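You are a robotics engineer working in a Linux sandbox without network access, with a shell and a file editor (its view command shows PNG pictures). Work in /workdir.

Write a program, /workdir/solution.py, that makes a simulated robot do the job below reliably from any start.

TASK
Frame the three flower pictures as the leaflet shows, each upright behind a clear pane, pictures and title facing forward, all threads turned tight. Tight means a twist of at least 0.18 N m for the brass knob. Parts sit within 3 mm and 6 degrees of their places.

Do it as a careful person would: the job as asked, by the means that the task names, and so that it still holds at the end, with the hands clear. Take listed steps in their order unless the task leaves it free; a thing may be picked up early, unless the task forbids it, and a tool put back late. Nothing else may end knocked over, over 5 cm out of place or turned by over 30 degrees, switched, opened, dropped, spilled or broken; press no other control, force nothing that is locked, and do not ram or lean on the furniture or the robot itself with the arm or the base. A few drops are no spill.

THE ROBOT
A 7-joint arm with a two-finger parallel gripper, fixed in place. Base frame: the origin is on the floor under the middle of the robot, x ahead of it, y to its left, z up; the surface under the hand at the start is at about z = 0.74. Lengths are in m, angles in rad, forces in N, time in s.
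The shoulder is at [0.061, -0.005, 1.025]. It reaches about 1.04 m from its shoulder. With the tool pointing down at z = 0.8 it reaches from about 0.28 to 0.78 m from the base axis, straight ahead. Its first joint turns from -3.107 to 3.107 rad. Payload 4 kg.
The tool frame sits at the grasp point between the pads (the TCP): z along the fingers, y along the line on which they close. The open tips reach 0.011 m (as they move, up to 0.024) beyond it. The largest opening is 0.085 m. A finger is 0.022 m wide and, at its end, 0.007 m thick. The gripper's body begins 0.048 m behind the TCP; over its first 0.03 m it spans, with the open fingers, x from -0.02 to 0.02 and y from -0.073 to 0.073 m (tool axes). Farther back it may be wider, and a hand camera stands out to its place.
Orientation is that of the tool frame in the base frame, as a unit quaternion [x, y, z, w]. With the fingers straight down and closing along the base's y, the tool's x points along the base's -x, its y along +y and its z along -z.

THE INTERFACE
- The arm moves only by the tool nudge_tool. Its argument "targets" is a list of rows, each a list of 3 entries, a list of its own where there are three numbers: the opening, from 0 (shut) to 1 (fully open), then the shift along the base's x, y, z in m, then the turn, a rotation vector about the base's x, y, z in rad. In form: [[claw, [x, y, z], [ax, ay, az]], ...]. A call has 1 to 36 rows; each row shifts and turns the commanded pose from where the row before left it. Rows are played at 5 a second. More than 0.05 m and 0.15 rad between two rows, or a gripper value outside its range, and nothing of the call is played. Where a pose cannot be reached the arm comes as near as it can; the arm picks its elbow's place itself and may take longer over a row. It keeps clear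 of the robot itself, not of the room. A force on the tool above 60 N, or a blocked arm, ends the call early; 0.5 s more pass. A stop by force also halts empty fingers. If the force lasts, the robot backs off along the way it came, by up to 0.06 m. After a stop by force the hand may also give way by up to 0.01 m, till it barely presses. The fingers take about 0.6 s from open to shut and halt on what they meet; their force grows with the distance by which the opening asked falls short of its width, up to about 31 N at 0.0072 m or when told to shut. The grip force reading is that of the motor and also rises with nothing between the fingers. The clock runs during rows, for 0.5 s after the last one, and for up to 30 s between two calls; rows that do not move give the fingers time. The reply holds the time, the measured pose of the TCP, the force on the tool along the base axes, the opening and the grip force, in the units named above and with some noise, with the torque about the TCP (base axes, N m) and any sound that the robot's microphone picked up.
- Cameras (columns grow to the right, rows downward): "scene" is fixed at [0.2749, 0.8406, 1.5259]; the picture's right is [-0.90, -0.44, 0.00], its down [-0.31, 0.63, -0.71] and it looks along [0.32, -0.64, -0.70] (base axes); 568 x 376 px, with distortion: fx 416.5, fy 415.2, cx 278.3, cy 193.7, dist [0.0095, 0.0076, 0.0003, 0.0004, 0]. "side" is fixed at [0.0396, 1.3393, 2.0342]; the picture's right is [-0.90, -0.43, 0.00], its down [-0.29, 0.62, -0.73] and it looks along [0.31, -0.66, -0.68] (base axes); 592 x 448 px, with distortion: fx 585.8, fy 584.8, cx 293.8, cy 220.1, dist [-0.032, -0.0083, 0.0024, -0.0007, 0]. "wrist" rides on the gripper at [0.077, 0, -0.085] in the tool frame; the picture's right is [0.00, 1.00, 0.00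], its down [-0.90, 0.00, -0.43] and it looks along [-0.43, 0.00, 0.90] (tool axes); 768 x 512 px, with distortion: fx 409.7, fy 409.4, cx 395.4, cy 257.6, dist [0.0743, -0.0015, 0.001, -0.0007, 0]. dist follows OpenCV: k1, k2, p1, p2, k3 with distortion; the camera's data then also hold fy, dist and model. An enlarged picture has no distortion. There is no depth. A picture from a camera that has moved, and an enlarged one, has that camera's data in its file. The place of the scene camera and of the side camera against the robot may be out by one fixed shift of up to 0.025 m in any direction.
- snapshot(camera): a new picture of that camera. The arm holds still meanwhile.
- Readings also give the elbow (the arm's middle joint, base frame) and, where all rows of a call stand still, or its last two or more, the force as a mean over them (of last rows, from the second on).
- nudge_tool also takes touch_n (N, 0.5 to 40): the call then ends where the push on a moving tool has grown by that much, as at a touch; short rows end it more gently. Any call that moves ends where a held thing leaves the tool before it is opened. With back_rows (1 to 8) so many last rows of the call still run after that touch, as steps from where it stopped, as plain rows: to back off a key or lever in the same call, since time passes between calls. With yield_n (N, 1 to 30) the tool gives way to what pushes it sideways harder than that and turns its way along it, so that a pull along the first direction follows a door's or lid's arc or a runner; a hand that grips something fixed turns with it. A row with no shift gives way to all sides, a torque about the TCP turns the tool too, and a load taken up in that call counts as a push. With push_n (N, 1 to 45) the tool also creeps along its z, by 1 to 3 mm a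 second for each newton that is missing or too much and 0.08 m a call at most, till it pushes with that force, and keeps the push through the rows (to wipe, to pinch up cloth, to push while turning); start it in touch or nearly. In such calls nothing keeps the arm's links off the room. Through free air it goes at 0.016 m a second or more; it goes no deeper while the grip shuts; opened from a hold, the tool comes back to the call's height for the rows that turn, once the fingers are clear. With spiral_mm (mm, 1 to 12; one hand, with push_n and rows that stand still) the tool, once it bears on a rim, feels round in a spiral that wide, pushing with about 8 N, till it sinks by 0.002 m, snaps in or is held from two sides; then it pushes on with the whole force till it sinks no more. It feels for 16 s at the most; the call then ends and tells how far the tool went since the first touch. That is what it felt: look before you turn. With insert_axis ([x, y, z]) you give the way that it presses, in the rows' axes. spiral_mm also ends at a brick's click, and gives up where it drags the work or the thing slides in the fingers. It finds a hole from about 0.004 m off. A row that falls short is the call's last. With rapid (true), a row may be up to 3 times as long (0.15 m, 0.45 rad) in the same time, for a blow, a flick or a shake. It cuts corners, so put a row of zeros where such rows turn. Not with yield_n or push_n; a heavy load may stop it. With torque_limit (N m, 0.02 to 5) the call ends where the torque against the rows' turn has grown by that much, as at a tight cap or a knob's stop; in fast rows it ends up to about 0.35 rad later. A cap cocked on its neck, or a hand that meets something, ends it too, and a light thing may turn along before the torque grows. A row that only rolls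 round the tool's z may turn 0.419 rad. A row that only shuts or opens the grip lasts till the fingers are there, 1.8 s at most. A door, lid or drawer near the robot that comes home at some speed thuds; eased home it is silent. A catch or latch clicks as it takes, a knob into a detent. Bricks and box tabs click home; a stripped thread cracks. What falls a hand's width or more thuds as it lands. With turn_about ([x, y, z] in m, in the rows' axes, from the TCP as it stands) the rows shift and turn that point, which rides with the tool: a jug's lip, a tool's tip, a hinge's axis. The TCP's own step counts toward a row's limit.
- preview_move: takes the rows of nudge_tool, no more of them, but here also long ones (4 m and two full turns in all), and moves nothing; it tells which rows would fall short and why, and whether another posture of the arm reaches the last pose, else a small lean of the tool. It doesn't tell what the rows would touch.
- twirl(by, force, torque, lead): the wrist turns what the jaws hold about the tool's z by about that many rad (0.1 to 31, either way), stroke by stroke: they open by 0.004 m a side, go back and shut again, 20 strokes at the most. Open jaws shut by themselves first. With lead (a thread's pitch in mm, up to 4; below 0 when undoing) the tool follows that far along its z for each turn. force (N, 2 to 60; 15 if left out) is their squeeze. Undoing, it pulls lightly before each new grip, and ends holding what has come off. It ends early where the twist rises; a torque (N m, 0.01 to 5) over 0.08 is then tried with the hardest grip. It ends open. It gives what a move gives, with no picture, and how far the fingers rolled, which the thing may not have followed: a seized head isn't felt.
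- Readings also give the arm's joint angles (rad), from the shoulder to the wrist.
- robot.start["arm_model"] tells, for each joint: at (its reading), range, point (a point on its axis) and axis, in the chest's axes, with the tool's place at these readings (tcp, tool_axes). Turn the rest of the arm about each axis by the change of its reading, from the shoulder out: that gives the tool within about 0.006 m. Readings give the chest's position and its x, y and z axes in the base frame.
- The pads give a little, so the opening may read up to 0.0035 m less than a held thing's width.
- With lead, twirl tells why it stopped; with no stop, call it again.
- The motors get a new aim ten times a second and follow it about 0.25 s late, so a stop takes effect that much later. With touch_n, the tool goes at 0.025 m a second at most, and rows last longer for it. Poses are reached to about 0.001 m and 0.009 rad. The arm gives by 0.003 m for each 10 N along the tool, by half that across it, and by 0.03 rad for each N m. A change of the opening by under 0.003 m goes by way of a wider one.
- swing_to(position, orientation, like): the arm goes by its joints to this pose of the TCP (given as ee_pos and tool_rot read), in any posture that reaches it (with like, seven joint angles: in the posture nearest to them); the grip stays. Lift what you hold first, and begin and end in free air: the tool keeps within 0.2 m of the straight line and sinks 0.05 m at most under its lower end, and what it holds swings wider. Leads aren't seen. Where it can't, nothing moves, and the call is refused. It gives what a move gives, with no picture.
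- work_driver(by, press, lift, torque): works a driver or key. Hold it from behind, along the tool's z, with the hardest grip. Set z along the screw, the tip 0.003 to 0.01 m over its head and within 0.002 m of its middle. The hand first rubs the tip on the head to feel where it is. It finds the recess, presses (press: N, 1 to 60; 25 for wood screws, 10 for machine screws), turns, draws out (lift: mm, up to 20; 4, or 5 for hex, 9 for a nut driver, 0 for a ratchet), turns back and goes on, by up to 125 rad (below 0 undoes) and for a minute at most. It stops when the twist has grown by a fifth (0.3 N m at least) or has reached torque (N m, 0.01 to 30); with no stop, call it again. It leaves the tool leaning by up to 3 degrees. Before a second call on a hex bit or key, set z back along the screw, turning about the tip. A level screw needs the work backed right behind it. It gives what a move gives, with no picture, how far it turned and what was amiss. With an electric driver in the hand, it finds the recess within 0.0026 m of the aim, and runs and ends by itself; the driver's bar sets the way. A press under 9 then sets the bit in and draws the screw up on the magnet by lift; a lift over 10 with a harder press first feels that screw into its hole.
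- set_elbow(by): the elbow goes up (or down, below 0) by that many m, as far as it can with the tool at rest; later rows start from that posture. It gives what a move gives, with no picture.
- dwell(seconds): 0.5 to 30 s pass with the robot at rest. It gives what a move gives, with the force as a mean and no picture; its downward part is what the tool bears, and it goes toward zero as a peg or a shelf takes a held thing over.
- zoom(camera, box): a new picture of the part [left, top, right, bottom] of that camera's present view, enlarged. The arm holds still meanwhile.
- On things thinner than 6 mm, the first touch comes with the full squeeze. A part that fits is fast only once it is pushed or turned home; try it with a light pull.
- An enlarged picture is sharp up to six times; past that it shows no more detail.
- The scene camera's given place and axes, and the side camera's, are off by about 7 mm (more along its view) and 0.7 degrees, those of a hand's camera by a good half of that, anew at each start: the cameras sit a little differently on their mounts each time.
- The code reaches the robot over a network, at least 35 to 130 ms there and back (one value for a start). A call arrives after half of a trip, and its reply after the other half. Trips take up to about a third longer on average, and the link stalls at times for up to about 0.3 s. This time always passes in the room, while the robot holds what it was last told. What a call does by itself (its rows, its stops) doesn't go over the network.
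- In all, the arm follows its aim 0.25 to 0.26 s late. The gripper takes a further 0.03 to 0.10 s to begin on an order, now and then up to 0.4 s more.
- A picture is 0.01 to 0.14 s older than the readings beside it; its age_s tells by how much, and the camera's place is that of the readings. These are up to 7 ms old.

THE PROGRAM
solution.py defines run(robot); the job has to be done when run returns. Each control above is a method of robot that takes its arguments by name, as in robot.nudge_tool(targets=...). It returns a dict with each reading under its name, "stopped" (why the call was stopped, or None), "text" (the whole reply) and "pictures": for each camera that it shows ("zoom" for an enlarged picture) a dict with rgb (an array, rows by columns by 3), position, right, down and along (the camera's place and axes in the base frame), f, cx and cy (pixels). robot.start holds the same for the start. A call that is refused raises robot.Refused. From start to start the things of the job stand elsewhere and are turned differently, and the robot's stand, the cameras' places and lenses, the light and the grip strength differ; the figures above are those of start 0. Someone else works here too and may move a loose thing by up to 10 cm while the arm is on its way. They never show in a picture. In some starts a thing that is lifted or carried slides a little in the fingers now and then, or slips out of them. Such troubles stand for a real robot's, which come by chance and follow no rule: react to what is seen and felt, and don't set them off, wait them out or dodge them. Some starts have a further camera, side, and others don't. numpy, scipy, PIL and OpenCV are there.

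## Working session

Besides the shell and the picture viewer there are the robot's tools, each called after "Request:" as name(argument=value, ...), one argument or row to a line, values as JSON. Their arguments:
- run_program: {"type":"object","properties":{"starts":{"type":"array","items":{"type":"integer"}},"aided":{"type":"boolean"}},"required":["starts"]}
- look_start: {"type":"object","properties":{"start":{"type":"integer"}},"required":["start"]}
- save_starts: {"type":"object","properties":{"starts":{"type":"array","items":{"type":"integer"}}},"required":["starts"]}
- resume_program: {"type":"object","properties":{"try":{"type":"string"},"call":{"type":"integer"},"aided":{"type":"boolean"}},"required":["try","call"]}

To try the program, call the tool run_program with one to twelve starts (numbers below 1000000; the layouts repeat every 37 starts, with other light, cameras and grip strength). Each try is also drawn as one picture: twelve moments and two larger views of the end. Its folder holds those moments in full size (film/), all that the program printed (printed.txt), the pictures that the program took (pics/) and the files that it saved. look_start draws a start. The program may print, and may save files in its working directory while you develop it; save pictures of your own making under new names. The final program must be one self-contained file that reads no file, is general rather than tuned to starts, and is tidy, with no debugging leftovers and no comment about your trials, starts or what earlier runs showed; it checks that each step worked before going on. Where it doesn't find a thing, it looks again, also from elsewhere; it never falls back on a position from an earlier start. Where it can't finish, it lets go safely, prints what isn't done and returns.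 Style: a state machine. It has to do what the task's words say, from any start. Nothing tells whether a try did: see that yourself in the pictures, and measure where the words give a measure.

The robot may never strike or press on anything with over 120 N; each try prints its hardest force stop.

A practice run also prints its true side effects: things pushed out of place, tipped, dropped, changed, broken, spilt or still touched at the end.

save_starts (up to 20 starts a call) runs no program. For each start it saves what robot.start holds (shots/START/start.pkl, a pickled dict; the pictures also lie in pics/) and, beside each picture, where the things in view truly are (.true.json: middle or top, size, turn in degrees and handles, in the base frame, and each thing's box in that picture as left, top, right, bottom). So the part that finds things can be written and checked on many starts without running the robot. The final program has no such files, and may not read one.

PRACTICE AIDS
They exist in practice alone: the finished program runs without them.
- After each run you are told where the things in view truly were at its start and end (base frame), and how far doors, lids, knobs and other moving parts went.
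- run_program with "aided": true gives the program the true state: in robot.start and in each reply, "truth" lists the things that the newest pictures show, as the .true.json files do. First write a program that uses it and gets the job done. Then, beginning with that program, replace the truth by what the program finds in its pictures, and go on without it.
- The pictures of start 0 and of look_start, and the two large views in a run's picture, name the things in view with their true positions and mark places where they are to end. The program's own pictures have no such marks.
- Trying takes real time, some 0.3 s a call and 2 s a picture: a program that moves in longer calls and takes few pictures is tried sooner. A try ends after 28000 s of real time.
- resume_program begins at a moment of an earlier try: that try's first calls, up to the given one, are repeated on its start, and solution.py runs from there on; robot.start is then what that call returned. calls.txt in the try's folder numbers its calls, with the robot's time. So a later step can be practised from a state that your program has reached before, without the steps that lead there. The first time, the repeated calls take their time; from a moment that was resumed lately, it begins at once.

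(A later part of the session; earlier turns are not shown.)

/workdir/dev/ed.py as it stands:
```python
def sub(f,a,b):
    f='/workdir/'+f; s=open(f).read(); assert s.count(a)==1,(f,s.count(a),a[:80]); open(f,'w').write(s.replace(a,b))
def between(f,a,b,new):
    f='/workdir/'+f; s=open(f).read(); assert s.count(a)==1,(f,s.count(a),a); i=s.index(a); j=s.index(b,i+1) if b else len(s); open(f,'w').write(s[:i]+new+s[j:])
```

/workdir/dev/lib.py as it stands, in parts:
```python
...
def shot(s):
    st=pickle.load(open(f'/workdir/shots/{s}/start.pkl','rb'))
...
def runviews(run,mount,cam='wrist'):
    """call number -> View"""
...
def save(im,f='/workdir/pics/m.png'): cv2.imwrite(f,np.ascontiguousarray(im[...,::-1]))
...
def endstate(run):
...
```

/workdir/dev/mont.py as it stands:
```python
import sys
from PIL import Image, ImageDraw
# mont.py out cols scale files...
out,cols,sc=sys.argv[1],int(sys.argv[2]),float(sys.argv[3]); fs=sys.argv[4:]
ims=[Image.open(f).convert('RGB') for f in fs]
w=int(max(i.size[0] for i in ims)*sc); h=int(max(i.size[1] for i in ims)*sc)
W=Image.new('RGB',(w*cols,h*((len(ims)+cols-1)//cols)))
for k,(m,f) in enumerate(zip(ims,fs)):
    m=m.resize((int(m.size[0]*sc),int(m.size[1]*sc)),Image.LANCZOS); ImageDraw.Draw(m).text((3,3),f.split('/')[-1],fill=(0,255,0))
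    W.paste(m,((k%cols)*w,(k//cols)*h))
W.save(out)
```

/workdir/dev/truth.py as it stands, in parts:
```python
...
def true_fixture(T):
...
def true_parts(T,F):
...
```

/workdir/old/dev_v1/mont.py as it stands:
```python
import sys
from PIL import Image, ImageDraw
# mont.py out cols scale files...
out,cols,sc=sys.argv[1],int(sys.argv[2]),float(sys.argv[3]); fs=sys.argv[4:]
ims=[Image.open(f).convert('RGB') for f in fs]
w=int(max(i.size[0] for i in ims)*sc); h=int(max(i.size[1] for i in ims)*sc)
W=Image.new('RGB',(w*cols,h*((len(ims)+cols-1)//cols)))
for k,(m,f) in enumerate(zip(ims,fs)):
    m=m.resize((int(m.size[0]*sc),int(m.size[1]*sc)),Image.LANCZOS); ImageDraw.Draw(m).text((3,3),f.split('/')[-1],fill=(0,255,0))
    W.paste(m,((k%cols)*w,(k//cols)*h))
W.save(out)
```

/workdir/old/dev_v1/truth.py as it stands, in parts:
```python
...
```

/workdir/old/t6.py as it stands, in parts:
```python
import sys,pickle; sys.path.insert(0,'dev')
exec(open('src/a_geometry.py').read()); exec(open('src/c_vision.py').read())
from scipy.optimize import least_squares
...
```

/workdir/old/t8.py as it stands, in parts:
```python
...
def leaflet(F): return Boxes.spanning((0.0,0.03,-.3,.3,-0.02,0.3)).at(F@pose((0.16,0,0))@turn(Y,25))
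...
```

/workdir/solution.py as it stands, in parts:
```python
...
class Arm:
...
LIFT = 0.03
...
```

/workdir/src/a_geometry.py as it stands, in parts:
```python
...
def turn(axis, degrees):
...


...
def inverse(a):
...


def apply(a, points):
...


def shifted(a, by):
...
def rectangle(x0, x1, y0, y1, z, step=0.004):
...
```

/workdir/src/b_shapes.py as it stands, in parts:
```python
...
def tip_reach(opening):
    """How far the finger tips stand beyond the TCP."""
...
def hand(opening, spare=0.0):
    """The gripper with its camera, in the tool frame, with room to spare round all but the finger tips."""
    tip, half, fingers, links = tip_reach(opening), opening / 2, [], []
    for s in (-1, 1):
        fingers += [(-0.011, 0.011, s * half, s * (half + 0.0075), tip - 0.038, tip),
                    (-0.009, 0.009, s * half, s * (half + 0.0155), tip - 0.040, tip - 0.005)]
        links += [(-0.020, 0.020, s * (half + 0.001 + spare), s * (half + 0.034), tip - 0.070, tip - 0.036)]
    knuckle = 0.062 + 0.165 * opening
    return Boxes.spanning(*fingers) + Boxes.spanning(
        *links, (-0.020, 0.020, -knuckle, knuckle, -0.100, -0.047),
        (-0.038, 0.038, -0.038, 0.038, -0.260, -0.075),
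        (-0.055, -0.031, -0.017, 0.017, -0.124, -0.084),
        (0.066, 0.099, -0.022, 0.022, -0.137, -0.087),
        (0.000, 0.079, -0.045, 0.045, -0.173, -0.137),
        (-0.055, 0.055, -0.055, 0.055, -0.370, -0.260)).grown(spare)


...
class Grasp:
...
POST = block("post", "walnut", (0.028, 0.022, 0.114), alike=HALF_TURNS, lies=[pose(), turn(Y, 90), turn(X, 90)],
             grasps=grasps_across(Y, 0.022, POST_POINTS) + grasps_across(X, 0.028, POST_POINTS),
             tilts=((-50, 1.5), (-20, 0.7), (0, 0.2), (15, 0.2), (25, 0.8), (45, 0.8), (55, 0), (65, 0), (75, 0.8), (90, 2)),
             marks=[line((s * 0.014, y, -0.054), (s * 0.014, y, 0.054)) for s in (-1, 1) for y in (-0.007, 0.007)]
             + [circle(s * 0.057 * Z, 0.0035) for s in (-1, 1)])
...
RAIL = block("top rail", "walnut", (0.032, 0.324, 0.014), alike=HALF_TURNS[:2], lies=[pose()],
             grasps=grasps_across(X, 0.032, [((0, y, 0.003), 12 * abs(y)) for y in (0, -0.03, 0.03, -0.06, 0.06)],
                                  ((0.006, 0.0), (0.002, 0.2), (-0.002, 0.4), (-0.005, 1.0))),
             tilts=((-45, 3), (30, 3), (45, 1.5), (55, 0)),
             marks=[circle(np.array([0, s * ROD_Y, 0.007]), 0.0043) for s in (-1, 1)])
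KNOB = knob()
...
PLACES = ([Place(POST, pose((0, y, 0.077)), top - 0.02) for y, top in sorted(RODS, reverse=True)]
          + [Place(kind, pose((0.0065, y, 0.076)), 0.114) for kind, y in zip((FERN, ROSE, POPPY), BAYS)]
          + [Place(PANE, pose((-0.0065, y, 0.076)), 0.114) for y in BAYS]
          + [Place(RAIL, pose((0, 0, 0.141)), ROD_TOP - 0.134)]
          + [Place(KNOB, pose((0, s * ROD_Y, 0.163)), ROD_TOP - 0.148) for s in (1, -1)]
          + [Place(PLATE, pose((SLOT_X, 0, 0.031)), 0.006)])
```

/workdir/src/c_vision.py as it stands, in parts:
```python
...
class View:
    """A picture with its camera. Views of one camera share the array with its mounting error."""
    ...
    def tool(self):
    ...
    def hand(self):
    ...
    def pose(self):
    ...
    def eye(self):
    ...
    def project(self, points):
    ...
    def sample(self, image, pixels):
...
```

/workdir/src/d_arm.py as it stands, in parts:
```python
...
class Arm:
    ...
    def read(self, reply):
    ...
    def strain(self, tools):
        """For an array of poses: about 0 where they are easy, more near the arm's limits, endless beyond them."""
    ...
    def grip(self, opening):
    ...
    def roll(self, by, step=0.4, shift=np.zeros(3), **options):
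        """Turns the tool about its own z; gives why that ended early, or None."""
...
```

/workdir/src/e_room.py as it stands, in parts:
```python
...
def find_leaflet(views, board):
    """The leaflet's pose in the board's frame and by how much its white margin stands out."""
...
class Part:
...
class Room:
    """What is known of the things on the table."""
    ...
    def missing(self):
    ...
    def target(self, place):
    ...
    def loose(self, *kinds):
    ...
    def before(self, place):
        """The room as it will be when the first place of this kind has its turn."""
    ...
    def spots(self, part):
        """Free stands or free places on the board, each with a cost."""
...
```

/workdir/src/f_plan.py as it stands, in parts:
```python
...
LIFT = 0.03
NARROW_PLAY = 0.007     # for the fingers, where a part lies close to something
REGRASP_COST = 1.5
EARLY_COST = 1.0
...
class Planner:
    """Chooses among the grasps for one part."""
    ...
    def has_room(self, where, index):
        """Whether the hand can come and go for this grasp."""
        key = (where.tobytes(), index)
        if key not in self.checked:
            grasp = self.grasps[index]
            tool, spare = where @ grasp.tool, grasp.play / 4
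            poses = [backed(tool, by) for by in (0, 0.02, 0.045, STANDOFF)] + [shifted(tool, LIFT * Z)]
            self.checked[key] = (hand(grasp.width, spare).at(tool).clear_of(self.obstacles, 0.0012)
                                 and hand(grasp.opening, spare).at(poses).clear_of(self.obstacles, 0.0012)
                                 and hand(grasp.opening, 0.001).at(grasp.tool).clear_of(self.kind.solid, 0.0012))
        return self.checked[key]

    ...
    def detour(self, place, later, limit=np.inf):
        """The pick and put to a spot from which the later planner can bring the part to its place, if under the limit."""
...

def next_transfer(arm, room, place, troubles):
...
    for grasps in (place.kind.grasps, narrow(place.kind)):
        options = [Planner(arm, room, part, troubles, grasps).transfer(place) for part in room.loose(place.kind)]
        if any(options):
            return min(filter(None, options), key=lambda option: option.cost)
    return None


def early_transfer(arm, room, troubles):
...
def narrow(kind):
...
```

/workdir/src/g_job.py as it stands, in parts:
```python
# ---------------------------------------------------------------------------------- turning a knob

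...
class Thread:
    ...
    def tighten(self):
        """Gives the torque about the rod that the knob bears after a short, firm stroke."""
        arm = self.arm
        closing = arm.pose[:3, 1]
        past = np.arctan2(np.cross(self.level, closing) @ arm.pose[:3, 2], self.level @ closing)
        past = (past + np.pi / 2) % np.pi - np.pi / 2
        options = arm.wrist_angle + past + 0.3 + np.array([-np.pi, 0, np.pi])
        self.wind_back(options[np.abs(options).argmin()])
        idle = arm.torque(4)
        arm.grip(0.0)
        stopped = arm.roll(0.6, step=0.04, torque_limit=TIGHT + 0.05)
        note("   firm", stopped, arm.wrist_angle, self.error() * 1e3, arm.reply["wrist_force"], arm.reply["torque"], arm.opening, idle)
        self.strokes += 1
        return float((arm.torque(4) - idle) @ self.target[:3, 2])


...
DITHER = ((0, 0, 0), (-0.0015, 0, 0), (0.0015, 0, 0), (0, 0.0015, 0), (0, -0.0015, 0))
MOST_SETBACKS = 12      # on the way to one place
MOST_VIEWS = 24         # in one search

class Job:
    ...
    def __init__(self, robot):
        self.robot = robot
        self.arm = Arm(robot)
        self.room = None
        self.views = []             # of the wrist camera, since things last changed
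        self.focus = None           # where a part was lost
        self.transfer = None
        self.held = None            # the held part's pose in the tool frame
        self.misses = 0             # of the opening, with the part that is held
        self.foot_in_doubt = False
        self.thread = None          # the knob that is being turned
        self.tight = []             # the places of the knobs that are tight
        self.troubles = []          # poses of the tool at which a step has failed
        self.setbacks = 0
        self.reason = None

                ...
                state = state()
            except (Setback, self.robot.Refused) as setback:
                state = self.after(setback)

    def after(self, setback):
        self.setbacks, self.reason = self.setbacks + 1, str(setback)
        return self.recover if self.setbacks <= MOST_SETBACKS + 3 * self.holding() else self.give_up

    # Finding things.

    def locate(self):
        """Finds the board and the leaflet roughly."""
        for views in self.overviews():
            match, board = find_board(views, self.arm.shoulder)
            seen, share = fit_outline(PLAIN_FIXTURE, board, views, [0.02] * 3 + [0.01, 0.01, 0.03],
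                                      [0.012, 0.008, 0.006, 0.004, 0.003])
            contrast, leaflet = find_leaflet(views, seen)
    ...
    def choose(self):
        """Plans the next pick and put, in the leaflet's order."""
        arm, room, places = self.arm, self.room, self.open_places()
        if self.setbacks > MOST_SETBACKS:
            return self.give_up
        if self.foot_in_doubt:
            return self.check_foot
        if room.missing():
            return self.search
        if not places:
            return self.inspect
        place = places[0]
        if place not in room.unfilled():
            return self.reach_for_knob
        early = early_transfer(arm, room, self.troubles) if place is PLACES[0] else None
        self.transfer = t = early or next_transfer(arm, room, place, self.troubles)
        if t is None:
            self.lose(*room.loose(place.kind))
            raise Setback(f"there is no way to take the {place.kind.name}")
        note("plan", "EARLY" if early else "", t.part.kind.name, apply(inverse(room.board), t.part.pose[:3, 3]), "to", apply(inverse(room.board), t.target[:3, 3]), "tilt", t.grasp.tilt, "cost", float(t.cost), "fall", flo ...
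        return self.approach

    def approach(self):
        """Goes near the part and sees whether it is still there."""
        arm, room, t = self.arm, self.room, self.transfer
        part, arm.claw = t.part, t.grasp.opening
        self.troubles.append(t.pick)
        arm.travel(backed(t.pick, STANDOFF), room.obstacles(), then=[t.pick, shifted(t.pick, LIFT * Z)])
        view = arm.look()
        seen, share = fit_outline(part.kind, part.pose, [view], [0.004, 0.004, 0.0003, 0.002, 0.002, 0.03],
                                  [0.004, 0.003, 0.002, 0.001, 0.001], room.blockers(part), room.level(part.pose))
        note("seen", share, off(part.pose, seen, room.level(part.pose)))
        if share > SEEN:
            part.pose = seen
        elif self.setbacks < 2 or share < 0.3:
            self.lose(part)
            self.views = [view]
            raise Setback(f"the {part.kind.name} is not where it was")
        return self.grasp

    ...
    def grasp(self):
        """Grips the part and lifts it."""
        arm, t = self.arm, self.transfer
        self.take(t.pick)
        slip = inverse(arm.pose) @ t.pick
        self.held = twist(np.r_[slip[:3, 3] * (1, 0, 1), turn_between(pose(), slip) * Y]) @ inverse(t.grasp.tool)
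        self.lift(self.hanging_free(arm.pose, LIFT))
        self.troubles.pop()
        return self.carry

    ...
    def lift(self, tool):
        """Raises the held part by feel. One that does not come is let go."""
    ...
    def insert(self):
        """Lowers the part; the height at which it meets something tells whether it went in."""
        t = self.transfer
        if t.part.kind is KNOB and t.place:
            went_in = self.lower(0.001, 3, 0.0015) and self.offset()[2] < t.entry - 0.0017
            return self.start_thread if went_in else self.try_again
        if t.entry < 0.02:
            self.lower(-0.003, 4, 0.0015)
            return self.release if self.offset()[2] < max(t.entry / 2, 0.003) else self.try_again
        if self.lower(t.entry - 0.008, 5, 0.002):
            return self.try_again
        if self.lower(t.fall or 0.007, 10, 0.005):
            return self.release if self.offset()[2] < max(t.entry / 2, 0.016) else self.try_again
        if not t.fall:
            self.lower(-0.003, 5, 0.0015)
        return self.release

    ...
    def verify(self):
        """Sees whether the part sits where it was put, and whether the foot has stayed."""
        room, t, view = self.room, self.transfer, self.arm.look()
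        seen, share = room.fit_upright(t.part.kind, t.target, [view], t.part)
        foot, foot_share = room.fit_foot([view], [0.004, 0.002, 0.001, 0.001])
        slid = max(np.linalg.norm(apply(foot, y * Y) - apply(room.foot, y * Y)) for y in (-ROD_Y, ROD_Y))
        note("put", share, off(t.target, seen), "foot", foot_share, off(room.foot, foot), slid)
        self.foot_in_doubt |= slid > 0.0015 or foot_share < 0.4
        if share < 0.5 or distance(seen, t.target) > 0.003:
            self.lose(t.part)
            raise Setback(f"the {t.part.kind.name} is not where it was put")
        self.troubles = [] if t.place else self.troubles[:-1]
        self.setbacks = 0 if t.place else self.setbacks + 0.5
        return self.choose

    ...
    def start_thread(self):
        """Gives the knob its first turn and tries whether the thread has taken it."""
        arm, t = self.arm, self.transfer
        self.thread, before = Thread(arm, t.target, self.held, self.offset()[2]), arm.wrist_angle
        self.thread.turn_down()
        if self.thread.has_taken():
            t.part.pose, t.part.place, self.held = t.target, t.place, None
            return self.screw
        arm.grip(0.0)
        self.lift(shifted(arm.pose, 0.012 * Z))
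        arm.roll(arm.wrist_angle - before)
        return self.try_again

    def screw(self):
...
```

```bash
            self.lose(*self.room.loose_near(t.part))
        self.foot_in_doubt |= arm.wary
        self.clear_hand()
        return self.choose

    def park(self):
        """Makes a free spot the held part's target."""
        t = self.transfer
        self.lift(self.hanging_free(self.arm.pose, 0.01))
        spot = Planner(self.arm, self.room, t.part, self.troubles, [replace(t.grasp, tool=inverse(self.held))]).parking()
        if spot is None:
            raise Setback(f"there is no room for the {t.part.kind.name}")
        t.target, t.place, t.fall = spot, None, 0.0
        return self.carry

    def clear_hand(self):
        """Opens the fingers if they are shut and takes the hand up out of the things."""
        arm = self.arm
        if arm.claw < arm.opening - 0.0005:
            arm.grip(min(FULL_OPENING, arm.opening + 0.016))
        if not hand(arm.opening).at(arm.pose).clear_of(self.room.obstacles(), 0.02):
            arm.play(arm.rows([backed(arm.pose, 0.05)]), touch_n=15)
        lowest = hand(arm.opening).at(arm.pose).corners()[..., 2].min() - self.room.board[2, 3]
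        if lowest < 0.14:
            arm.play(arm.rows([shifted(arm.pose, (0.14 - lowest) * Z)]), touch_n=15)

    # The end.

    def inspect(self):
        """Looks at the finished frame from the front, with the hand well clear of it."""
        room = self.room
        views = self.look_at(room.foot, FRAME_LOOKS)
        faults = []
        for part in room.parts:
            if part.kind in FRONTS:
                matches = room.fronts_at(part.pose, views, part)
                note("inspect", part.kind.name, [round(float(m), 2) for m in matches.values()])
                faults += [part.kind.name] * (max(matches, key=matches.get) is not part.kind)
            elif part.kind is not PANE:
                seen, share = room.fit_upright(part.kind, part.pose, views, part)
                note("inspect", part.kind.name, share, off(part.pose, seen))
                faults += [part.kind.name] * (share < 0.4 or distance(seen, part.pose) > 0.003)
        print("The frame is built." + (f" Not seen in place at the end: {', '.join(faults)}." if faults else ""))
        return None

    def give_up(self):
        """Sets down what is still held, lets go and tells what is left."""
        arm, room = self.arm, self.room
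        if self.held is not None and self.holding():
            arm.play(arm.rows([shifted(arm.pose, (room.board[2, 3] - arm.pose[2, 3]) * Z)]), touch_n=4)
        if room:
            self.clear_hand()
        print(f"Stopped: {self.reason}. Not done:", ", ".join(place.kind.name for place in (self.open_places() if room else PLACES)))
        return None


def run(robot):
    Job(robot).run()
E
python - <<'E'
exec(open('/workdir/dev/ed.py').read())
sub('src/e_room.py',"def fronts_at(self, where, views):","def fronts_at(self, where, views, without=None):")
sub('src/e_room.py',"view.hand + self.blockers()).reshape","view.hand + self.blockers(without)).reshape")
sub('dev/run2.py',"""note('SETBACK in', name, e); job.setbacks += 1; job.reason = str(e)""","note('SETBACK in', name, e)")
sub('dev/run2.py',"state = job.recover if job.setbacks <= MOST_SETBACKS else job.give_up","state = job.after(e)")
E
cat t12.py | head -60; cat t7.py | head -40
```

```text
exec(open('/workdir/dev/lib.py').read()); exec(open('dev/dls.py').read())
np.set_printoptions(precision=2)
class Sim:
    class Refused(Exception): pass
    def __init__(s,st): s.start=st; s.M=Model(st); s.q=np.array(st['joint angles']); s.swings=0; s.elb=0; s.rows=0
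    def reply(s):
        T=s.M.fk(s.q); return {'ee_pos':T[:3,3],'tool_rot':Rotation.from_matrix(T[:3,:3]).as_quat(),'opening':.03,'joint angles':s.q.copy(),'elbow':s.elbow(s.q),'stopped':None}
    def elbow(s,q): return arm.links(q)[1,:3,3]
    def poses(s,targets):
        T=s.M.fk(s.q); ps=[]
        for c,d,w in targets:
            n=int(max(np.linalg.norm(d)/.025,np.linalg.norm(w)/.07))+1
            for k in range(n): T=pose(T[:3,3]+np.array(d)/n,rotation_of(np.array(w)/n)@T[:3,:3]); ps.append(T)
        return ps
    def nudge_tool(s,targets,**k): s.q=s.M.follow(s.q,s.poses(targets)); s.rows+=len(targets); return s.reply()
    def preview_move(s,targets):
        ps=s.poses(targets); q=s.M.follow(s.q,ps); T=s.M.fk(q); return dict(text='fall short' if distance(T,ps[-1])>.004 or angle(T,ps[-1])>.03 else 'ok')
    def swing_to(s,position,orientation,like): s.swings+=1; s.q=s.M.follow(like,[pose(position,Rotation.from_quat(orientation).as_matrix())]); return s.reply()
    def set_elbow(s,by):
        s.elb+=1; T=s.M.fk(s.q); z0=s.elbow(s.q)[2]
        for i in range(80):
            n=np.linalg.svd(s.M.fk(s.q,True)[1])[2][-1]; c=[s.M.follow(s.q+g*.05*n,[T]) for g in (1,-1)]; b=max(c,key=lambda q:s.elbow(q)[2])
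            if s.elbow(b)[2]<=s.elbow(s.q)[2] or s.elbow(s.q)[2]>z0+by: break
            s.q=b
        return s.reply()
for run in sys.argv[1:]:
    d=runlog(run); L=d['log']; st=shot(int(run.split('start')[1]))[0]; sim=Sim(st); arm=Arm(sim); room=state(run,40)['room']; room.parts=[]; t=time.time()
    goals=[]
    for i,(n,name,kw,r) in enumerate(L):
        if name=='snapshot' and kw['camera']=='wrist' and n<345:
            p=[x[3] for x in L[:i] if 'ee_pos' in x[3]][-1]; prev=[x[1] for x in L[max(0,i-4):i]]
            goals.append((n,tool_of(p),'preview_move' in prev))
    for n,g,trav in goals:
        a,b,c=sim.swings,sim.elb,sim.rows
        try:
            if trav: arm.travel(g,room.obstacles())
            else: arm.move(g)
        except Setback as e: print(n,'SETBACK',e)
        if trav and (sim.swings>a or abs(sim.q[4])>1.5 or abs(sim.q[2])>1): print(n,sim.q,'pred',arm.predicted,'want',arm.postures(g)[0],'swing'*(sim.swings-a),'elb'*(sim.elb-b),sim.rows-c)
    print(run,len(goals),'swings',sim.swings,'elbow',sim.elb,'rows',sim.rows,time.time()-t)
import pickle,numpy as np
np.set_printoptions(precision=2,suppress=True,linewidth=200)
D=pickle.load(open('/tmp/faces.pkl','rb'))
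from collections import Counter
print(Counter(d[2] for d in D))
T={}
for k in ('fern','rose','popp'):
    A=[d for d in D if d[2]==k and d[5].all() and d[3]>.35]
    G=np.array([d[4]-d[4].mean((0,1)) for d in A]); G/=np.sqrt((G[...,1:]**2).mean((1,2,3)))[:,None,None,None]
    T[k]=G.mean(0); print(k,len(A),'mean',np.mean([d[4].mean((0,1)) for d in A],0)); 
    for c in range(3): print(T[k][...,c])
def ncc(g,m,t,ch):
    a=g[m][:,ch]; b=t[m][:,ch]; a=a-a.mean(0); b=b-b.mean(0)
    return (a*b).sum()/np.sqrt((a*a).sum()*(b*b).sum()+1e-9), np.sqrt((a*a).mean())
for ch in ([1,2],[0,1,2],[2]):
  print(ch)
  for k in T:
    for lab in ('fern','rose','popp','back','pane'):
        v=np.array([ncc(d[4],d[5],T[k],ch) for d in D if d[2]==lab and d[5].mean()>.7])
        w=np.array([ncc(d[4][::-1,::-1],d[5][::-1,::-1],T[k],ch) for d in D if d[2]==lab and d[5].mean()>.7])
        print(' ',k,'on',lab,len(v),np.percentile(v[:,0],[0,10,50,90,100]),'amp',np.percentile(v[:,1],[0,50,100]),'flipped max',w[:,0].max().round(2))
```

```bash
cd /workdir && python - <<'E'
exec(open('/workdir/dev/ed.py').read())
g='src/g_job.py'
sub(g,"MOST_SETBACKS = 12      # on the way to one place\n","MOST_EFFORTS = 26       # plans and setbacks on the way to one place\n")
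sub(g,"        self.setbacks = 0\n        self.reason","        self.efforts = 0\n        self.fewest_open = len(PLACES)\n        self.reason")
between(g,"    def after(self","    # Finding things.",'''    def after(self, setback):
        self.efforts, self.reason = self.efforts + 1, str(setback)
        return self.recover if self.efforts <= MOST_EFFORTS + 4 * (self.held is not None) else self.give_up

''')
sub(g,"""        if self.setbacks > MOST_SETBACKS:
            return self.give_up
""","""        if len(places) < self.fewest_open:
            self.fewest_open, self.efforts, self.troubles, arm.wary = len(places), 0, [], False
        if self.efforts > MOST_EFFORTS:
            return self.give_up
""")
sub(g,"        place = places[0]\n","        place, self.efforts = places[0], self.efforts + 1\n")
sub(g,"elif self.setbacks < 2 or share < 0.3:","elif len(self.troubles) < 3 or share < 0.3:")
sub(g,"""        self.troubles = [] if t.place else self.troubles[:-1]
        self.setbacks = 0 if t.place else self.setbacks + 0.5
""","        self.troubles.pop()\n")
sub(g,"""        arm.grip(0.0)
        self.lift(shifted(arm.pose, 0.012 * Z))
        arm.roll(arm.wrist_angle - before)
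""","""        arm.roll(arm.wrist_angle - before)
        arm.grip(0.0)
""")
E
cat > t16.py <<'E'
exec(open('/workdir/dev/lib.py').read())
class R: pass
for s in map(int,sys.argv[1:]):
    st,T=shot(s); r=R(); r.start=st; arm=Arm(r); F=true_fixture(T)
    vs=[View(st['pictures']['scene'],np.zeros(6))]
    room=Room(F,find_leaflet(vs,F)[1]); room.parts=true_parts(T,F); t0=time.time(); out=[]
    if room.missing(): print(s,'missing',[k.name for k in room.missing()])
    for place in PLACES:
        if not room.loose(place.kind): continue
        for it in range(5):
            e=early_transfer(arm,room,[]) if place is PLACES[0] else None
            t=e or next_transfer(arm,room,place,[])
            if t is None: out.append('NONE '+place.kind.name+str([apply(inverse(F),p.pose[:3,3]) for p in room.loose(place.kind)])); p=room.loose(place.kind)[0]; p.pose,p.place=room.target(place),place; break
            out.append(('E:' if e else '' if t.place else 'r:')+t.part.kind.name.split()[-1][:4]+f'{t.grasp.tilt}/{t.cost:.1f}'+('N' if t.grasp.play<.01 else '')+(str(apply(inverse(F),t.target[:3,3])[:2]) if e else ''))
            t.part.pose,t.part.place=t.target,t.place
            if t.place: break
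    print(s,f'{time.time()-t0:.0f}s',' '.join(out),flush=True)
E
(OMP_NUM_THREADS=1 python t16.py 0 1 2 3 4 5 6 7 8 9 > /tmp/a.txt 2>&1 &  OMP_NUM_THREADS=1 python t16.py 10 11 12 13 14 15 16 17 18 19 > /tmp/b.txt 2>&1; wait); cat /tmp/a.txt /tmp/b.txt
```

```text
0 40s post70/0.4 post75/1.1 post80/1.2 r:post80/1.5 post55/0.0 pict60/0.4 pict60/0.2 pict60/0.4 pane25/0.6 pane25/0.4 pane60/0.4 r:rail10/1.9 rail55/0.4 knob15/1.1 knob10/0.8 plat60/0.9
1 67s post70/0.4 post75/1.1 r:post90/1.7 post15/0.2 r:post90/1.7 post5/0.2 pict60/0.4 pict15/0.4 pict15/0.6 pane25/0.6 pane25/0.4 pane20/0.6 rail55/0.4 knob0/0.0 knob-10/0.7 plat40/1.9
2 57s post70/0.4 post75/1.1 r:post80/1.7 post15/0.2 r:post80/1.7 post15/0.2 pict60/0.4 pict60/0.2 pict25/0.6 pane15/0.6 pane25/0.4 pane25/0.6 rail55/0.4 knob5/0.1 knob0/0.0 plat55/0.9
3 57s post70/0.4 post75/1.1 post80/1.2 r:post80/1.5 post55/0.0 pict60/0.4 pict60/0.2 pict60/0.4 pane25/0.6 pane25/0.4 pane60/0.4 r:rail10/1.9 rail55/0.4 knob15/1.1 knob0/0.0 plat60/0.9
4 45s post70/0.4 post75/1.1 post80/1.2 r:post80/1.7 post10/0.2 pict60/0.6 pict60/0.2 pict60/0.4 pane25/0.6 pane25/0.4 pane25/0.6 rail55/1.1 knob15/0.9 knob5/0.2 plat60/0.9
5 41s post70/0.6 post65/0.9 post65/1.0 post65/1.2 pict60/0.4 pict60/0.2 pict60/0.4 pane25/0.6 pane60/0.2 pane60/0.4 r:rail-15/1.9 rail55/0.4 knob20/1.5 knob5/0.5 plat60/0.9
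6 53s post70/0.4 post75/1.1 r:post95/1.7 post15/0.2 r:post80/1.7 post15/0.2 pict60/0.4 pict60/0.2 pict25/0.6 pane15/0.6 pane25/0.4 pane25/0.6 r:rail-15/1.9 rail55/0.4 knob5/0.1 knob0/0.0 plat55/0.9
7 34s E:rail15/4.1N[-0.124 -0.009] post75/1.1 post75/1.1 post80/1.2 r:post80/1.7 post60/0.0 pict60/0.6 pict60/0.2 pict60/0.4 pane25/0.6 pane25/0.4 pane25/0.6 rail55/0.4 knob15/0.9 knob0/0.0 plat60/0.9
8 42s post70/0.4 post75/1.1 r:post80/1.7 post15/0.2 r:post80/1.7 post15/0.2 pict60/0.4 pict60/0.2 pict25/0.6 pane15/0.6 pane25/0.4 pane25/0.6 r:rail-15/2.0 rail55/0.4 knob5/0.1 knob-10/0.3 plat55/0.9
9 40s post70/0.4 post75/1.1 post80/1.6 r:post90/1.5 post55/0.0 pict60/0.4 pict60/0.2 pict55/0.6 pane25/0.6 pane25/0.4 pane25/0.6 r:rail-15/1.9 rail55/0.4 knob10/0.3 knob0/0.0 plat60/0.9
10 50s post70/0.4 post75/1.1 r:post90/1.7 post0/0.2 r:post95/1.7 post0/0.2 pict60/0.4 pict15/0.4 pict15/0.6 pane20/0.6 pane20/0.4 pane25/0.6 rail55/1.1 knob0/0.0 knob0/0.0 plat45/1.7
11 33s post70/0.4 post75/1.1 post80/1.2 r:post80/1.5 post55/0.0 pict60/0.4 pict60/0.2 pict60/0.4 pane25/0.6 pane25/0.4 pane60/0.4 NONE top rail[array([ 0.069, -0.034,  0.007])] knob15/1.1 knob0/0.0 plat60/0.9
12 43s post70/0.4 post75/1.1 r:post90/1.5 post55/0.0 r:post90/1.8 post10/0.2 pict60/0.4 pict60/0.2 pict60/0.4 pane25/0.6 pane25/0.4 pane20/0.6 NONE top rail[array([0.104, 0.23 , 0.007])] knob10/0.6 knob0/0.0 plat60/0.9
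13 46s post70/0.4 post75/1.1 post80/1.2 r:post80/1.5 post55/0.0 pict60/0.4 pict60/0.2 pict60/0.4 pane25/0.6 pane25/0.4 pane60/0.4 r:rail10/1.9 rail55/0.4 knob15/1.1 knob0/0.0 plat60/0.9
14 60s post70/0.4 post75/1.1 r:post90/1.7 post0/0.2 r:post80/1.6 post55/0.1 pict60/0.4 pict60/0.2 pict25/0.6 pane15/0.6 pane25/0.4 pane25/0.6 rail55/0.8 knob5/0.3 knob0/0.0 plat55/1.1
15 57s post70/0.4 post75/1.1 r:post90/1.5 post60/0.0 r:post80/1.7 post10/0.2 pict60/0.4 pict60/0.2 pict60/0.4 pane25/0.6 pane25/0.4 pane20/0.6 rail50/0.9 knob10/0.6 knob0/0.0 plat60/0.9
16 48s post70/0.4 post75/1.1 r:post90/1.7 post15/0.2 r:post80/1.7 post15/0.2 pict60/0.4 pict60/0.2 pict25/0.6 pane15/0.6 pane25/0.4 pane25/0.6 NONE top rail[array([0.12 , 0.026, 0.003])] knob5/0.1 knob0/0.2 plat55/0.9
17 52s post70/0.4 post75/1.1 r:post80/1.7 post15/0.2 r:post80/1.7 post15/0.2 pict60/0.4 pict60/0.2 pict25/0.6 pane15/0.6 pane25/0.4 pane25/0.6 r:rail-15/1.9 rail55/0.4 knob5/0.1 knob-10/0.3 plat55/0.9
18 54s post70/0.4 post75/1.1 r:post90/1.7 post0/0.2 r:post95/1.7 post0/0.2 pict60/0.4 pict15/0.4 pict15/0.6 pane20/0.6 pane20/0.4 pane25/0.6 r:rail-15/1.9 rail55/0.4 knob0/0.0 knob0/0.0 plat45/1.7
19 34s post70/0.4 post75/1.1 post80/1.2 r:post80/1.7 post10/0.2 pict60/0.4 pict60/0.2 pict55/0.6 pane25/0.6 pane25/0.4 pane20/0.6 r:rail-5/3.1 rail55/0.4 knob10/0.3 knob0/0.0 plat60/0.9
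```

```bash
cd /workdir && cat > t17.py <<'E'
exec(open('/workdir/dev/lib.py').read())
class R: pass
for s in map(int,sys.argv[1:]):
    st,T=shot(s); r=R(); r.start=st; arm=Arm(r); F=true_fixture(T)
    vs=[View(st['pictures']['scene'],np.zeros(6))]
    room=Room(F,find_leaflet(vs,F)[1]); room.parts=true_parts(T,F)
    p=room.loose(RAIL)[0]; L=inverse(F)@p.pose
    print(s,'board',F[:3,3],'rail',L[:3,3],'yaw',np.degrees(np.arctan2(L[1,0],L[0,0])).round(),'up',L[:3,2],'leaflet',room.leaflet[:3,3],np.degrees(np.arctan2(room.leaflet[1,0],room.leaflet[0,0])).round(),[t for t in T if t['name']=='top rail'])
    for name,gr in (('normal',RAIL.grasps),('narrow',narrow(RAIL))):
        P=Planner(arm,room,p,(),gr); sn=P.strain(p.pose,LIFT); f=np.flatnonzero(np.isfinite(sn)); ok=[i for i in f if P.has_room(p.pose,i)]
        allroom=[i for i in range(len(gr)) if P.has_room(p.pose,i)]
        print(name,'reach',len(f),sorted({gr[i].tilt for i in f}),'room',len(allroom),sorted({gr[i].tilt for i in allroom}),'both',len(ok),'spots',len(room.spots(p)))
E
python t17.py 7 11 12 16 15; python dev/mont.py pics/m.png 2 1.2 shots/7/pics/000_scene.png shots/11/pics/000_scene.png shots/12/pics/000_scene.png shots/16/pics/000_scene.png
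```

```text
7 board [0.615 0.325 0.752] rail [0.074 0.082 0.007] yaw -1.0 up [0. 0. 1.] leaflet [ 0.196 -0.042 -0.005] 4.0 [{'name': 'top rail', 'centre': [0.689, 0.407, 0.759], 'size': [0.324, 0.032, 0.014], 'yaw': -91.0, 'tilt': 0, 'foot_top_z': [0.752, 0.766], 'box': [523, 342, 797, 378]}]
normal reach 738 [-105, -100, -95, -90, -85, -80, -75, -70, -65, -60, -55, -50, -45, -40, -35, -30, -25, -20, -15, -10, -5, 5, 10, 15, 20, 25, 30, 35, 40, 45, 50, 55, 60, 65, 70, 75, 80, 85, 90, 95, 100, 105] room 0 [] both 0 spots 11
narrow reach 738 [-105, -100, -95, -90, -85, -80, -75, -70, -65, -60, -55, -50, -45, -40, -35, -30, -25, -20, -15, -10, -5, 5, 10, 15, 20, 25, 30, 35, 40, 45, 50, 55, 60, 65, 70, 75, 80, 85, 90, 95, 100, 105] room 134 [-35, -30, -25, -20, -15, -10, -5, 0, 5, 10, 15, 20, 25, 30, 35] both 62 spots 11
11 board [0.665 0.275 0.752] rail [ 0.069 -0.034  0.007] yaw 180.0 up [0. 0. 1.] leaflet [ 0.202  0.09  -0.005] 2.0 [{'name': 'top rail', 'centre': [0.734, 0.241, 0.759], 'size': [0.324, 0.032, 0.014], 'yaw': 90.0, 'tilt': 0, 'foot_top_z': [0.752, 0.766], 'box': [505, 361, 795, 398]}]
normal reach 632 [-85, -80, -75, -70, -65, -60, -55, -50, -45, -40, -35, -30, -25, -20, -15, -10, -5, 0, 5, 10, 15, 20, 25, 30, 35, 40, 45, 50, 55, 60, 65, 70, 75, 80, 85] room 0 [] both 0 spots 9
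narrow reach 632 [-85, -80, -75, -70, -65, -60, -55, -50, -45, -40, -35, -30, -25, -20, -15, -10, -5, 0, 5, 10, 15, 20, 25, 30, 35, 40, 45, 50, 55, 60, 65, 70, 75, 80, 85] room 0 [] both 0 spots 9
12 board [0.665 0.225 0.752] rail [0.104 0.23  0.007] yaw -177.0 up [0. 0. 1.] leaflet [ 0.196  0.042 -0.005] -4.0 [{'name': 'top rail', 'centre': [0.769, 0.455, 0.759], 'size': [0.324, 0.032, 0.014], 'yaw': 93.0, 'tilt': 0, 'foot_top_z': [0.752, 0.766], 'box': [429, 353, 703, 397]}]
normal reach 0 [] room 162 [-55, -50, -45, -40, -35, -30, -25, -20, -15, -10, -5, 0, 5, 10, 15, 20, 25, 30, 35, 40, 45, 50, 55, 60, 65] both 0 spots 17
narrow reach 0 [] room 231 [-55, -50, -45, -40, -35, -30, -25, -20, -15, -10, -5, 0, 5, 10, 15, 20, 25, 30, 35, 40, 45, 50, 55, 60, 65] both 0 spots 17
16 board [0.565 0.275 0.752] rail [0.12  0.026 0.003] yaw 1.0 up [0.454 0.008 0.891] leaflet [ 0.16   0.066 -0.005] 6.0 [{'name': 'top rail', 'centre': [0.685, 0.301, 0.755], 'size': [0.324, 0.032, 0.014], 'yaw': -89.0, 'tilt': 27, 'foot_top_z': [0.74, 0.769], 'box': [230, 430, 478, 449]}]
normal reach 484 [-130, -125, -120, -115, -110, -105, -100, -95, -90, -85, -80, -75, -70, -65, 65, 70, 75, 80, 85, 90, 95, 100, 105, 110, 115, 120, 125, 130] room 0 [] both 0 spots 8
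narrow reach 484 [-130, -125, -120, -115, -110, -105, -100, -95, -90, -85, -80, -75, -70, -65, 65, 70, 75, 80, 85, 90, 95, 100, 105, 110, 115, 120, 125, 130] room 0 [] both 0 spots 8
15 board [0.665 0.225 0.752] rail [-0.237  0.045  0.005] yaw 5.0 up [-0.324 -0.028  0.946] leaflet [ 0.22   0.06  -0.005] 0.0 [{'name': 'top rail', 'centre': [0.428, 0.27, 0.757], 'size': [0.324, 0.032, 0.014], 'yaw': -85.0, 'tilt': 19, 'foot_top_z': [0.74, 0.774], 'box': [592, -15, 805, 46]}]
normal reach 1352 [-105, -100, -95, -90, -85, -80, -75, -70, -65, -60, -55, -50, -45, -40, -35, -30, -25, -20, -15, -10, -5, 0, 5, 10, 15, 20, 25, 30, 35, 40, 45, 50, 55, 60, 65, 70, 75, 80, 85, 90, 95, 100, 105] room 739 [-50, -45, -40, -35, -30, -25, -20, -15, -10, -5, 0, 5, 10, 15, 20, 25, 30, 35, 40, 45, 50, 55] both 738 spots 16
narrow reach 1352 [-105, -100, -95, -90, -85, -80, -75, -70, -65, -60, -55, -50, -45, -40, -35, -30, -25, -20, -15, -10, -5, 0, 5, 10, 15, 20, 25, 30, 35, 40, 45, 50, 55, 60, 65, 70, 75, 80, 85, 90, 95, 100, 105] room 780 [-50, -45, -40, -35, -30, -25, -20, -15, -10, -5, 0, 5, 10, 15, 20, 25, 30, 35, 40, 45, 50, 55, 60] both 773 spots 16
```

View /workdir/pics/m.png

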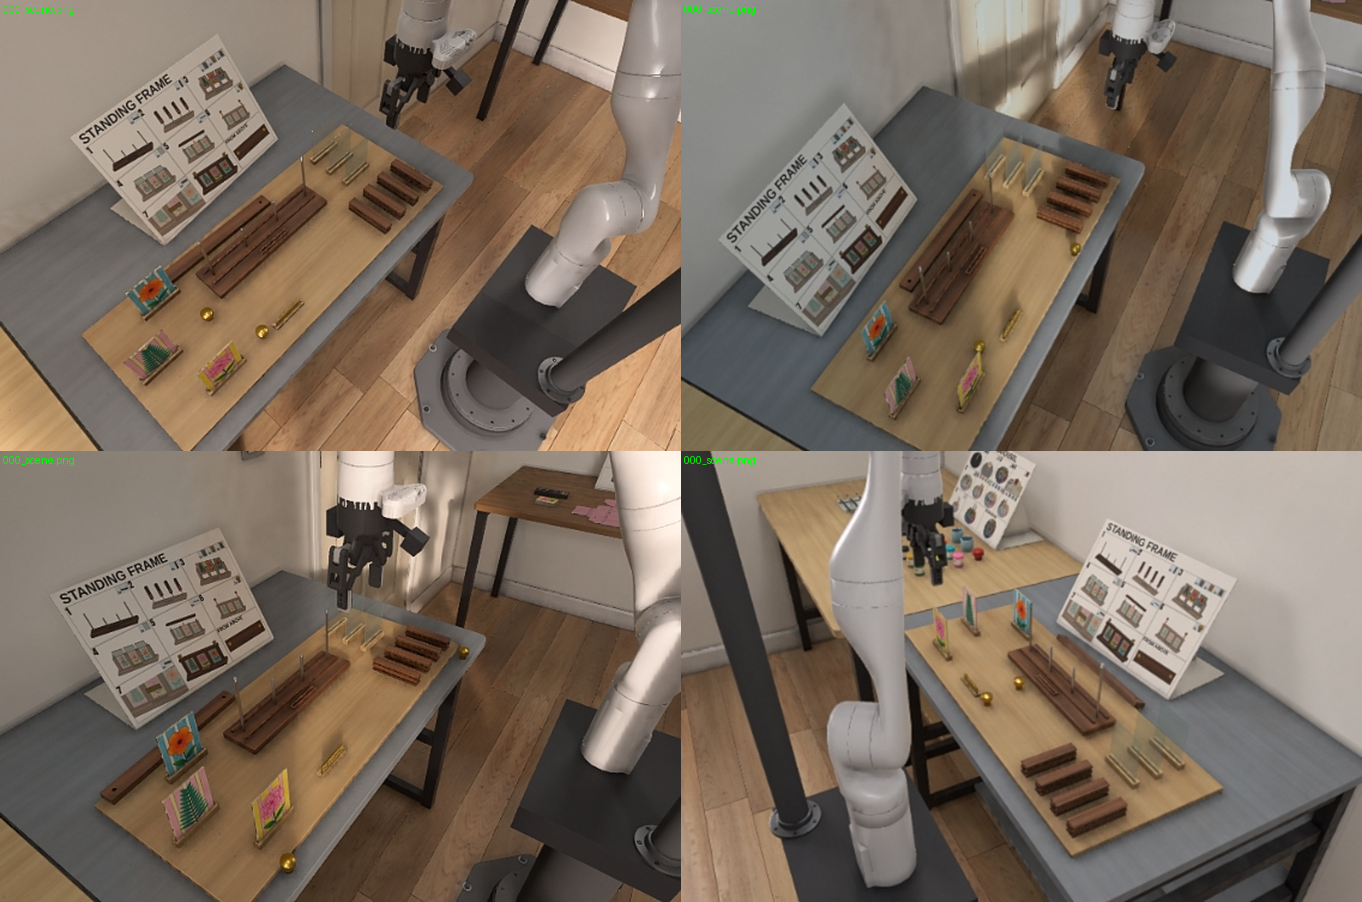

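```bash
cd /workdir && cat > t18.py <<'E'
exec(open('/workdir/dev/lib.py').read())
S=endstate('014_start5'); V=runviews('014_start5',S['arm'].mount)
c=[(n,v) for n,v in V.items() if abs(v.opening-.048)<.002]; print([n for n,v in c])
ims=[]
for n,v in c[:1]+[(n,v) for n,v in V.items() if abs(v.opening-.022)<.002][:1]:
    ys=np.arange(-.005,.075,.000125); zs=np.arange(.03,-.05,-.000125)
    P=np.stack(np.broadcast_arrays(.008,ys[None],zs[:,None]),-1)
    im=v.sample(v.rgb,v.project(apply(v.tool,P.reshape(-1,3))).reshape(*P.shape[:2],2))
    im=(255*(im/255.)**.5).astype(np.uint8)
    px=lambda y,z:(int((y+.005)/.000125),int((.03-z)/.000125))
    b=hand(v.opening)
    for m,h in zip(b.middle[:6],b.half[:6]): cv2.rectangle(im,px(m[1]-h[1],m[2]-h[2]),px(m[1]+h[1],m[2]+h[2]),(0,255,0),1)
    ims.append(im)
save(np.hstack(ims))
E
python t18.py
```

```text
[270, 286, 290, 309]
```

View /workdir/pics/m.png

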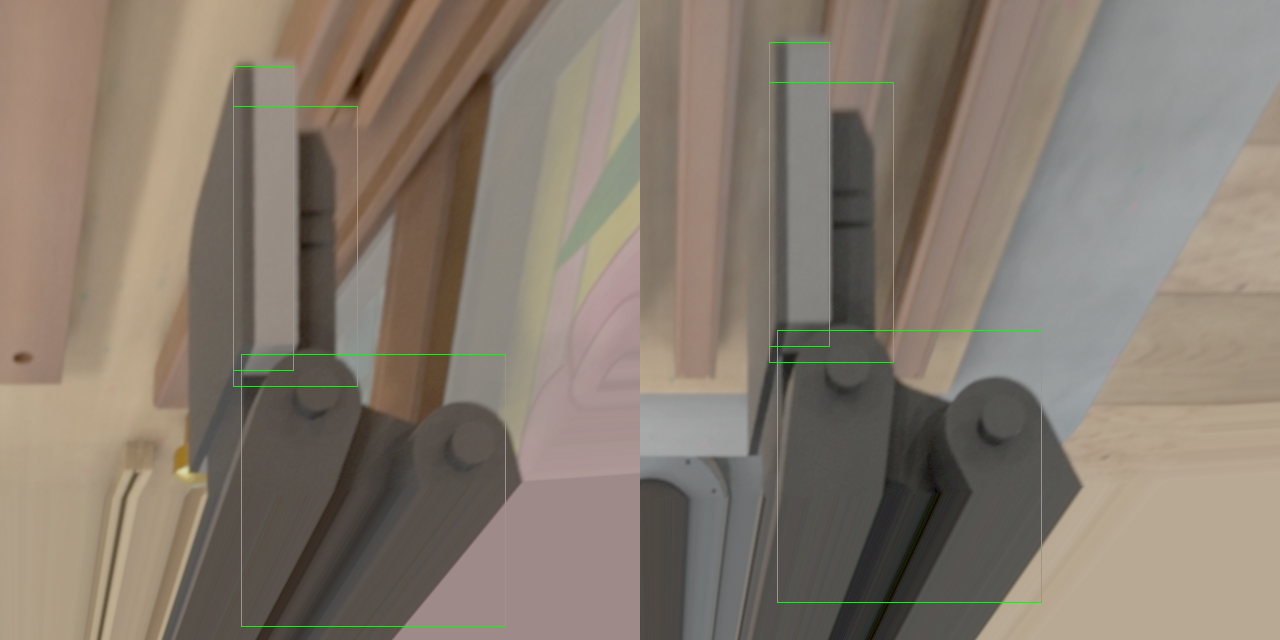

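```bash
cd /workdir && python - <<'E'
exec(open('/workdir/dev/ed.py').read())
sub('src/a_geometry.py',"                    (-0.009, 0.009, s * half, s * (half + 0.0155), tip - 0.040, tip - 0.005)]",
"                    (-0.009, 0.009, s * half, s * (half + 0.0135), tip - 0.040, tip - 0.007)]")
p='src/f_plan.py'
sub(p,"NARROW_PLAY = 0.007 ","NARROW_PLAY = 0.006 ")
sub(p,"grasp.play / 4","0.4 * (grasp.play - NARROW_PLAY)")
between(p,"def next_transfer(","# ------",'''def awkward_grasps(part):
    """For a part that the usual grasps cannot get at: narrow ones, and ones that only serve to take it elsewhere."""
    kind = part.kind
    grasps = [replace(grasp, play=NARROW_PLAY, cost=grasp.cost + 1) for grasp in kind.grasps]
    along, up = np.eye(3)[kind.size.argmax()], np.eye(3)[np.abs(part.pose[2, :3]).argmax()]
    if kind not in (RAIL, POST) or along @ up:
        return grasps
    up = up * np.sign(part.pose[2, :3] @ up)
    across = np.cross(along, up)
    length, width, height = (abs(kind.size @ axis) for axis in (along, across, up))
    for cant, side, tilt in itertools.product((0, -9, 9, -17, 17), (1, -1), range(-60, 61, 10)):
        rotation = (turn(along, cant) @ turn(across, tilt))[:3, :3] @ np.column_stack([side * along, side * across, -up])
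        down, slant = apply(turn(along, cant), -up), abs(np.sin(np.radians(cant)))
        level = (width * slant + height * up @ down) / 2 - 0.011 * abs(np.sin(np.radians(tilt)))
        for shift, depth, play in itertools.product(np.linspace(-0.3, 0.3, 7), (0.0035, 0.006, 0.009), (NARROW_PLAY, 0.011)):
            if depth > 0.004 or abs(tilt) <= 10:
                tips = shift * length * along + (level + depth) * down
                cost = 1 + 0.01 / depth + 0.01 / play + 5 * slant + 20 * length * abs(shift) + abs(tilt) / 100
                grasps.append(Grasp(pose(tips - tip_reach(width) * rotation[:, 2], rotation),
                                    width + 0.6 * height * slant, np.inf, cost, play))
    return grasps


def next_transfer(arm, room, place, troubles):
    """The best pick and put towards filling the place, or None."""
    for awkward in (False, True):
        options = [Planner(arm, room, part, troubles, awkward and awkward_grasps(part)).transfer(place)
                   for part in room.loose(place.kind)]
        if any(options):
            return min(filter(None, options), key=lambda option: option.cost)
    return None


def early_transfer(arm, room, troubles):
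    """A pick and put for a part that the hand could hardly get at once the frame stands before it, or None."""
    for part in room.loose(RAIL, KNOB):
        place = next(place for place in PLACES if place.kind is part.kind)
        later = Planner(arm, room.before(place), part)
        plan = later.transfer(place)
        transfer = Planner(arm, room, part, troubles).detour(place, later, plan.cost - EARLY_COST if plan else np.inf)
        if transfer is None and plan is None:
            transfer = Planner(arm, room, part, troubles, awkward_grasps(part)).detour(place, later)
        if transfer:
            return transfer
    return None


''')
sub('src/g_job.py',"max(t.entry / 2, 0.003) else","(t.entry / 2 or 0.009) else")
sub('t16.py',"f'{t.grasp.tilt}/{t.cost:.1f}'","f'{t.grasp.tilt}/{t.cost:.1f}'+(str((inverse(F)@t.pick)[:3,1:].T.round(3)).replace('\\n','') if e else '')")
E
python - <<'E'
exec(open('/workdir/dev/lib.py').read())
p=Part(RAIL,pose()); g=[x for x in awkward_grasps(p) if x.tilt==np.inf]; print(len(g),{round(np.linalg.det(x.tool[:3,:3]),3) for x in g})
p=Part(POST,turn(Y,90)); g=[x for x in awkward_grasps(p) if x.tilt==np.inf]; print(len(g),{round(np.linalg.det(x.tool[:3,:3]),3) for x in g})
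for s in range(20):
    st,T=shot(s); print(s,[(t['name'][:5],round(float(np.linalg.norm(np.array(t['centre'])-(.061,-.005,1.025))),3)) for t in T if t['name'] in('top rail','brass knob')],end='; ')
E
(OMP_NUM_THREADS=1 python t16.py 7 11 > /tmp/a.txt 2>&1 &  OMP_NUM_THREADS=1 python t16.py 12 16 > /tmp/b.txt 2>&1; wait); cat /tmp/a.txt /tmp/b.txt
```

```text
7 37s E:rail15/4.1N[-0.124 -0.009] post75/1.1 post75/1.1 post80/1.2 r:post80/1.7 post60/0.0 pict60/0.6 pict60/0.2 pict60/0.4 pane25/0.6 pane25/0.4 pane25/0.6 rail55/0.4 knob15/0.9 knob0/0.0 plat60/0.9
11 34s post70/0.4 post75/1.1 post80/1.2 r:post80/1.5 post55/0.0 pict60/0.4 pict60/0.2 pict60/0.4 pane25/0.6 pane25/0.4 pane60/0.4 NONE top rail[array([ 0.069, -0.034,  0.007])] knob15/1.1 knob0/0.0 plat60/0.9
12 40s post70/0.4 post75/1.1 r:post90/1.5 post55/0.0 r:post90/1.8 post10/0.2 pict60/0.4 pict60/0.2 pict60/0.4 pane25/0.6 pane25/0.4 pane20/0.6 NONE top rail[array([0.104, 0.23 , 0.007])] knob10/0.6 knob0/0.0 plat60/0.9
16 46s post70/0.4 post75/1.1 r:post90/1.7 post15/0.2 r:post80/1.7 post15/0.2 pict60/0.4 pict60/0.2 pict25/0.6 pane15/0.6 pane25/0.4 pane25/0.6 NONE top rail[array([0.12 , 0.026, 0.003])] knob5/0.1 knob0/0.2 plat55/0.9Traceback (most recent call last):
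  File "<stdin>", line 2, in <module>
  File "<string>", line 2, in sub
AssertionError: ('/workdir/src/a_geometry.py', 0, '                    (-0.009, 0.009, s * half, s * (half + 0.0155), tip - 0.040, ')
Traceback (most recent call last):
  File "<stdin>", line 2, in <module>
NameError: name 'awkward_grasps' is not defined
```

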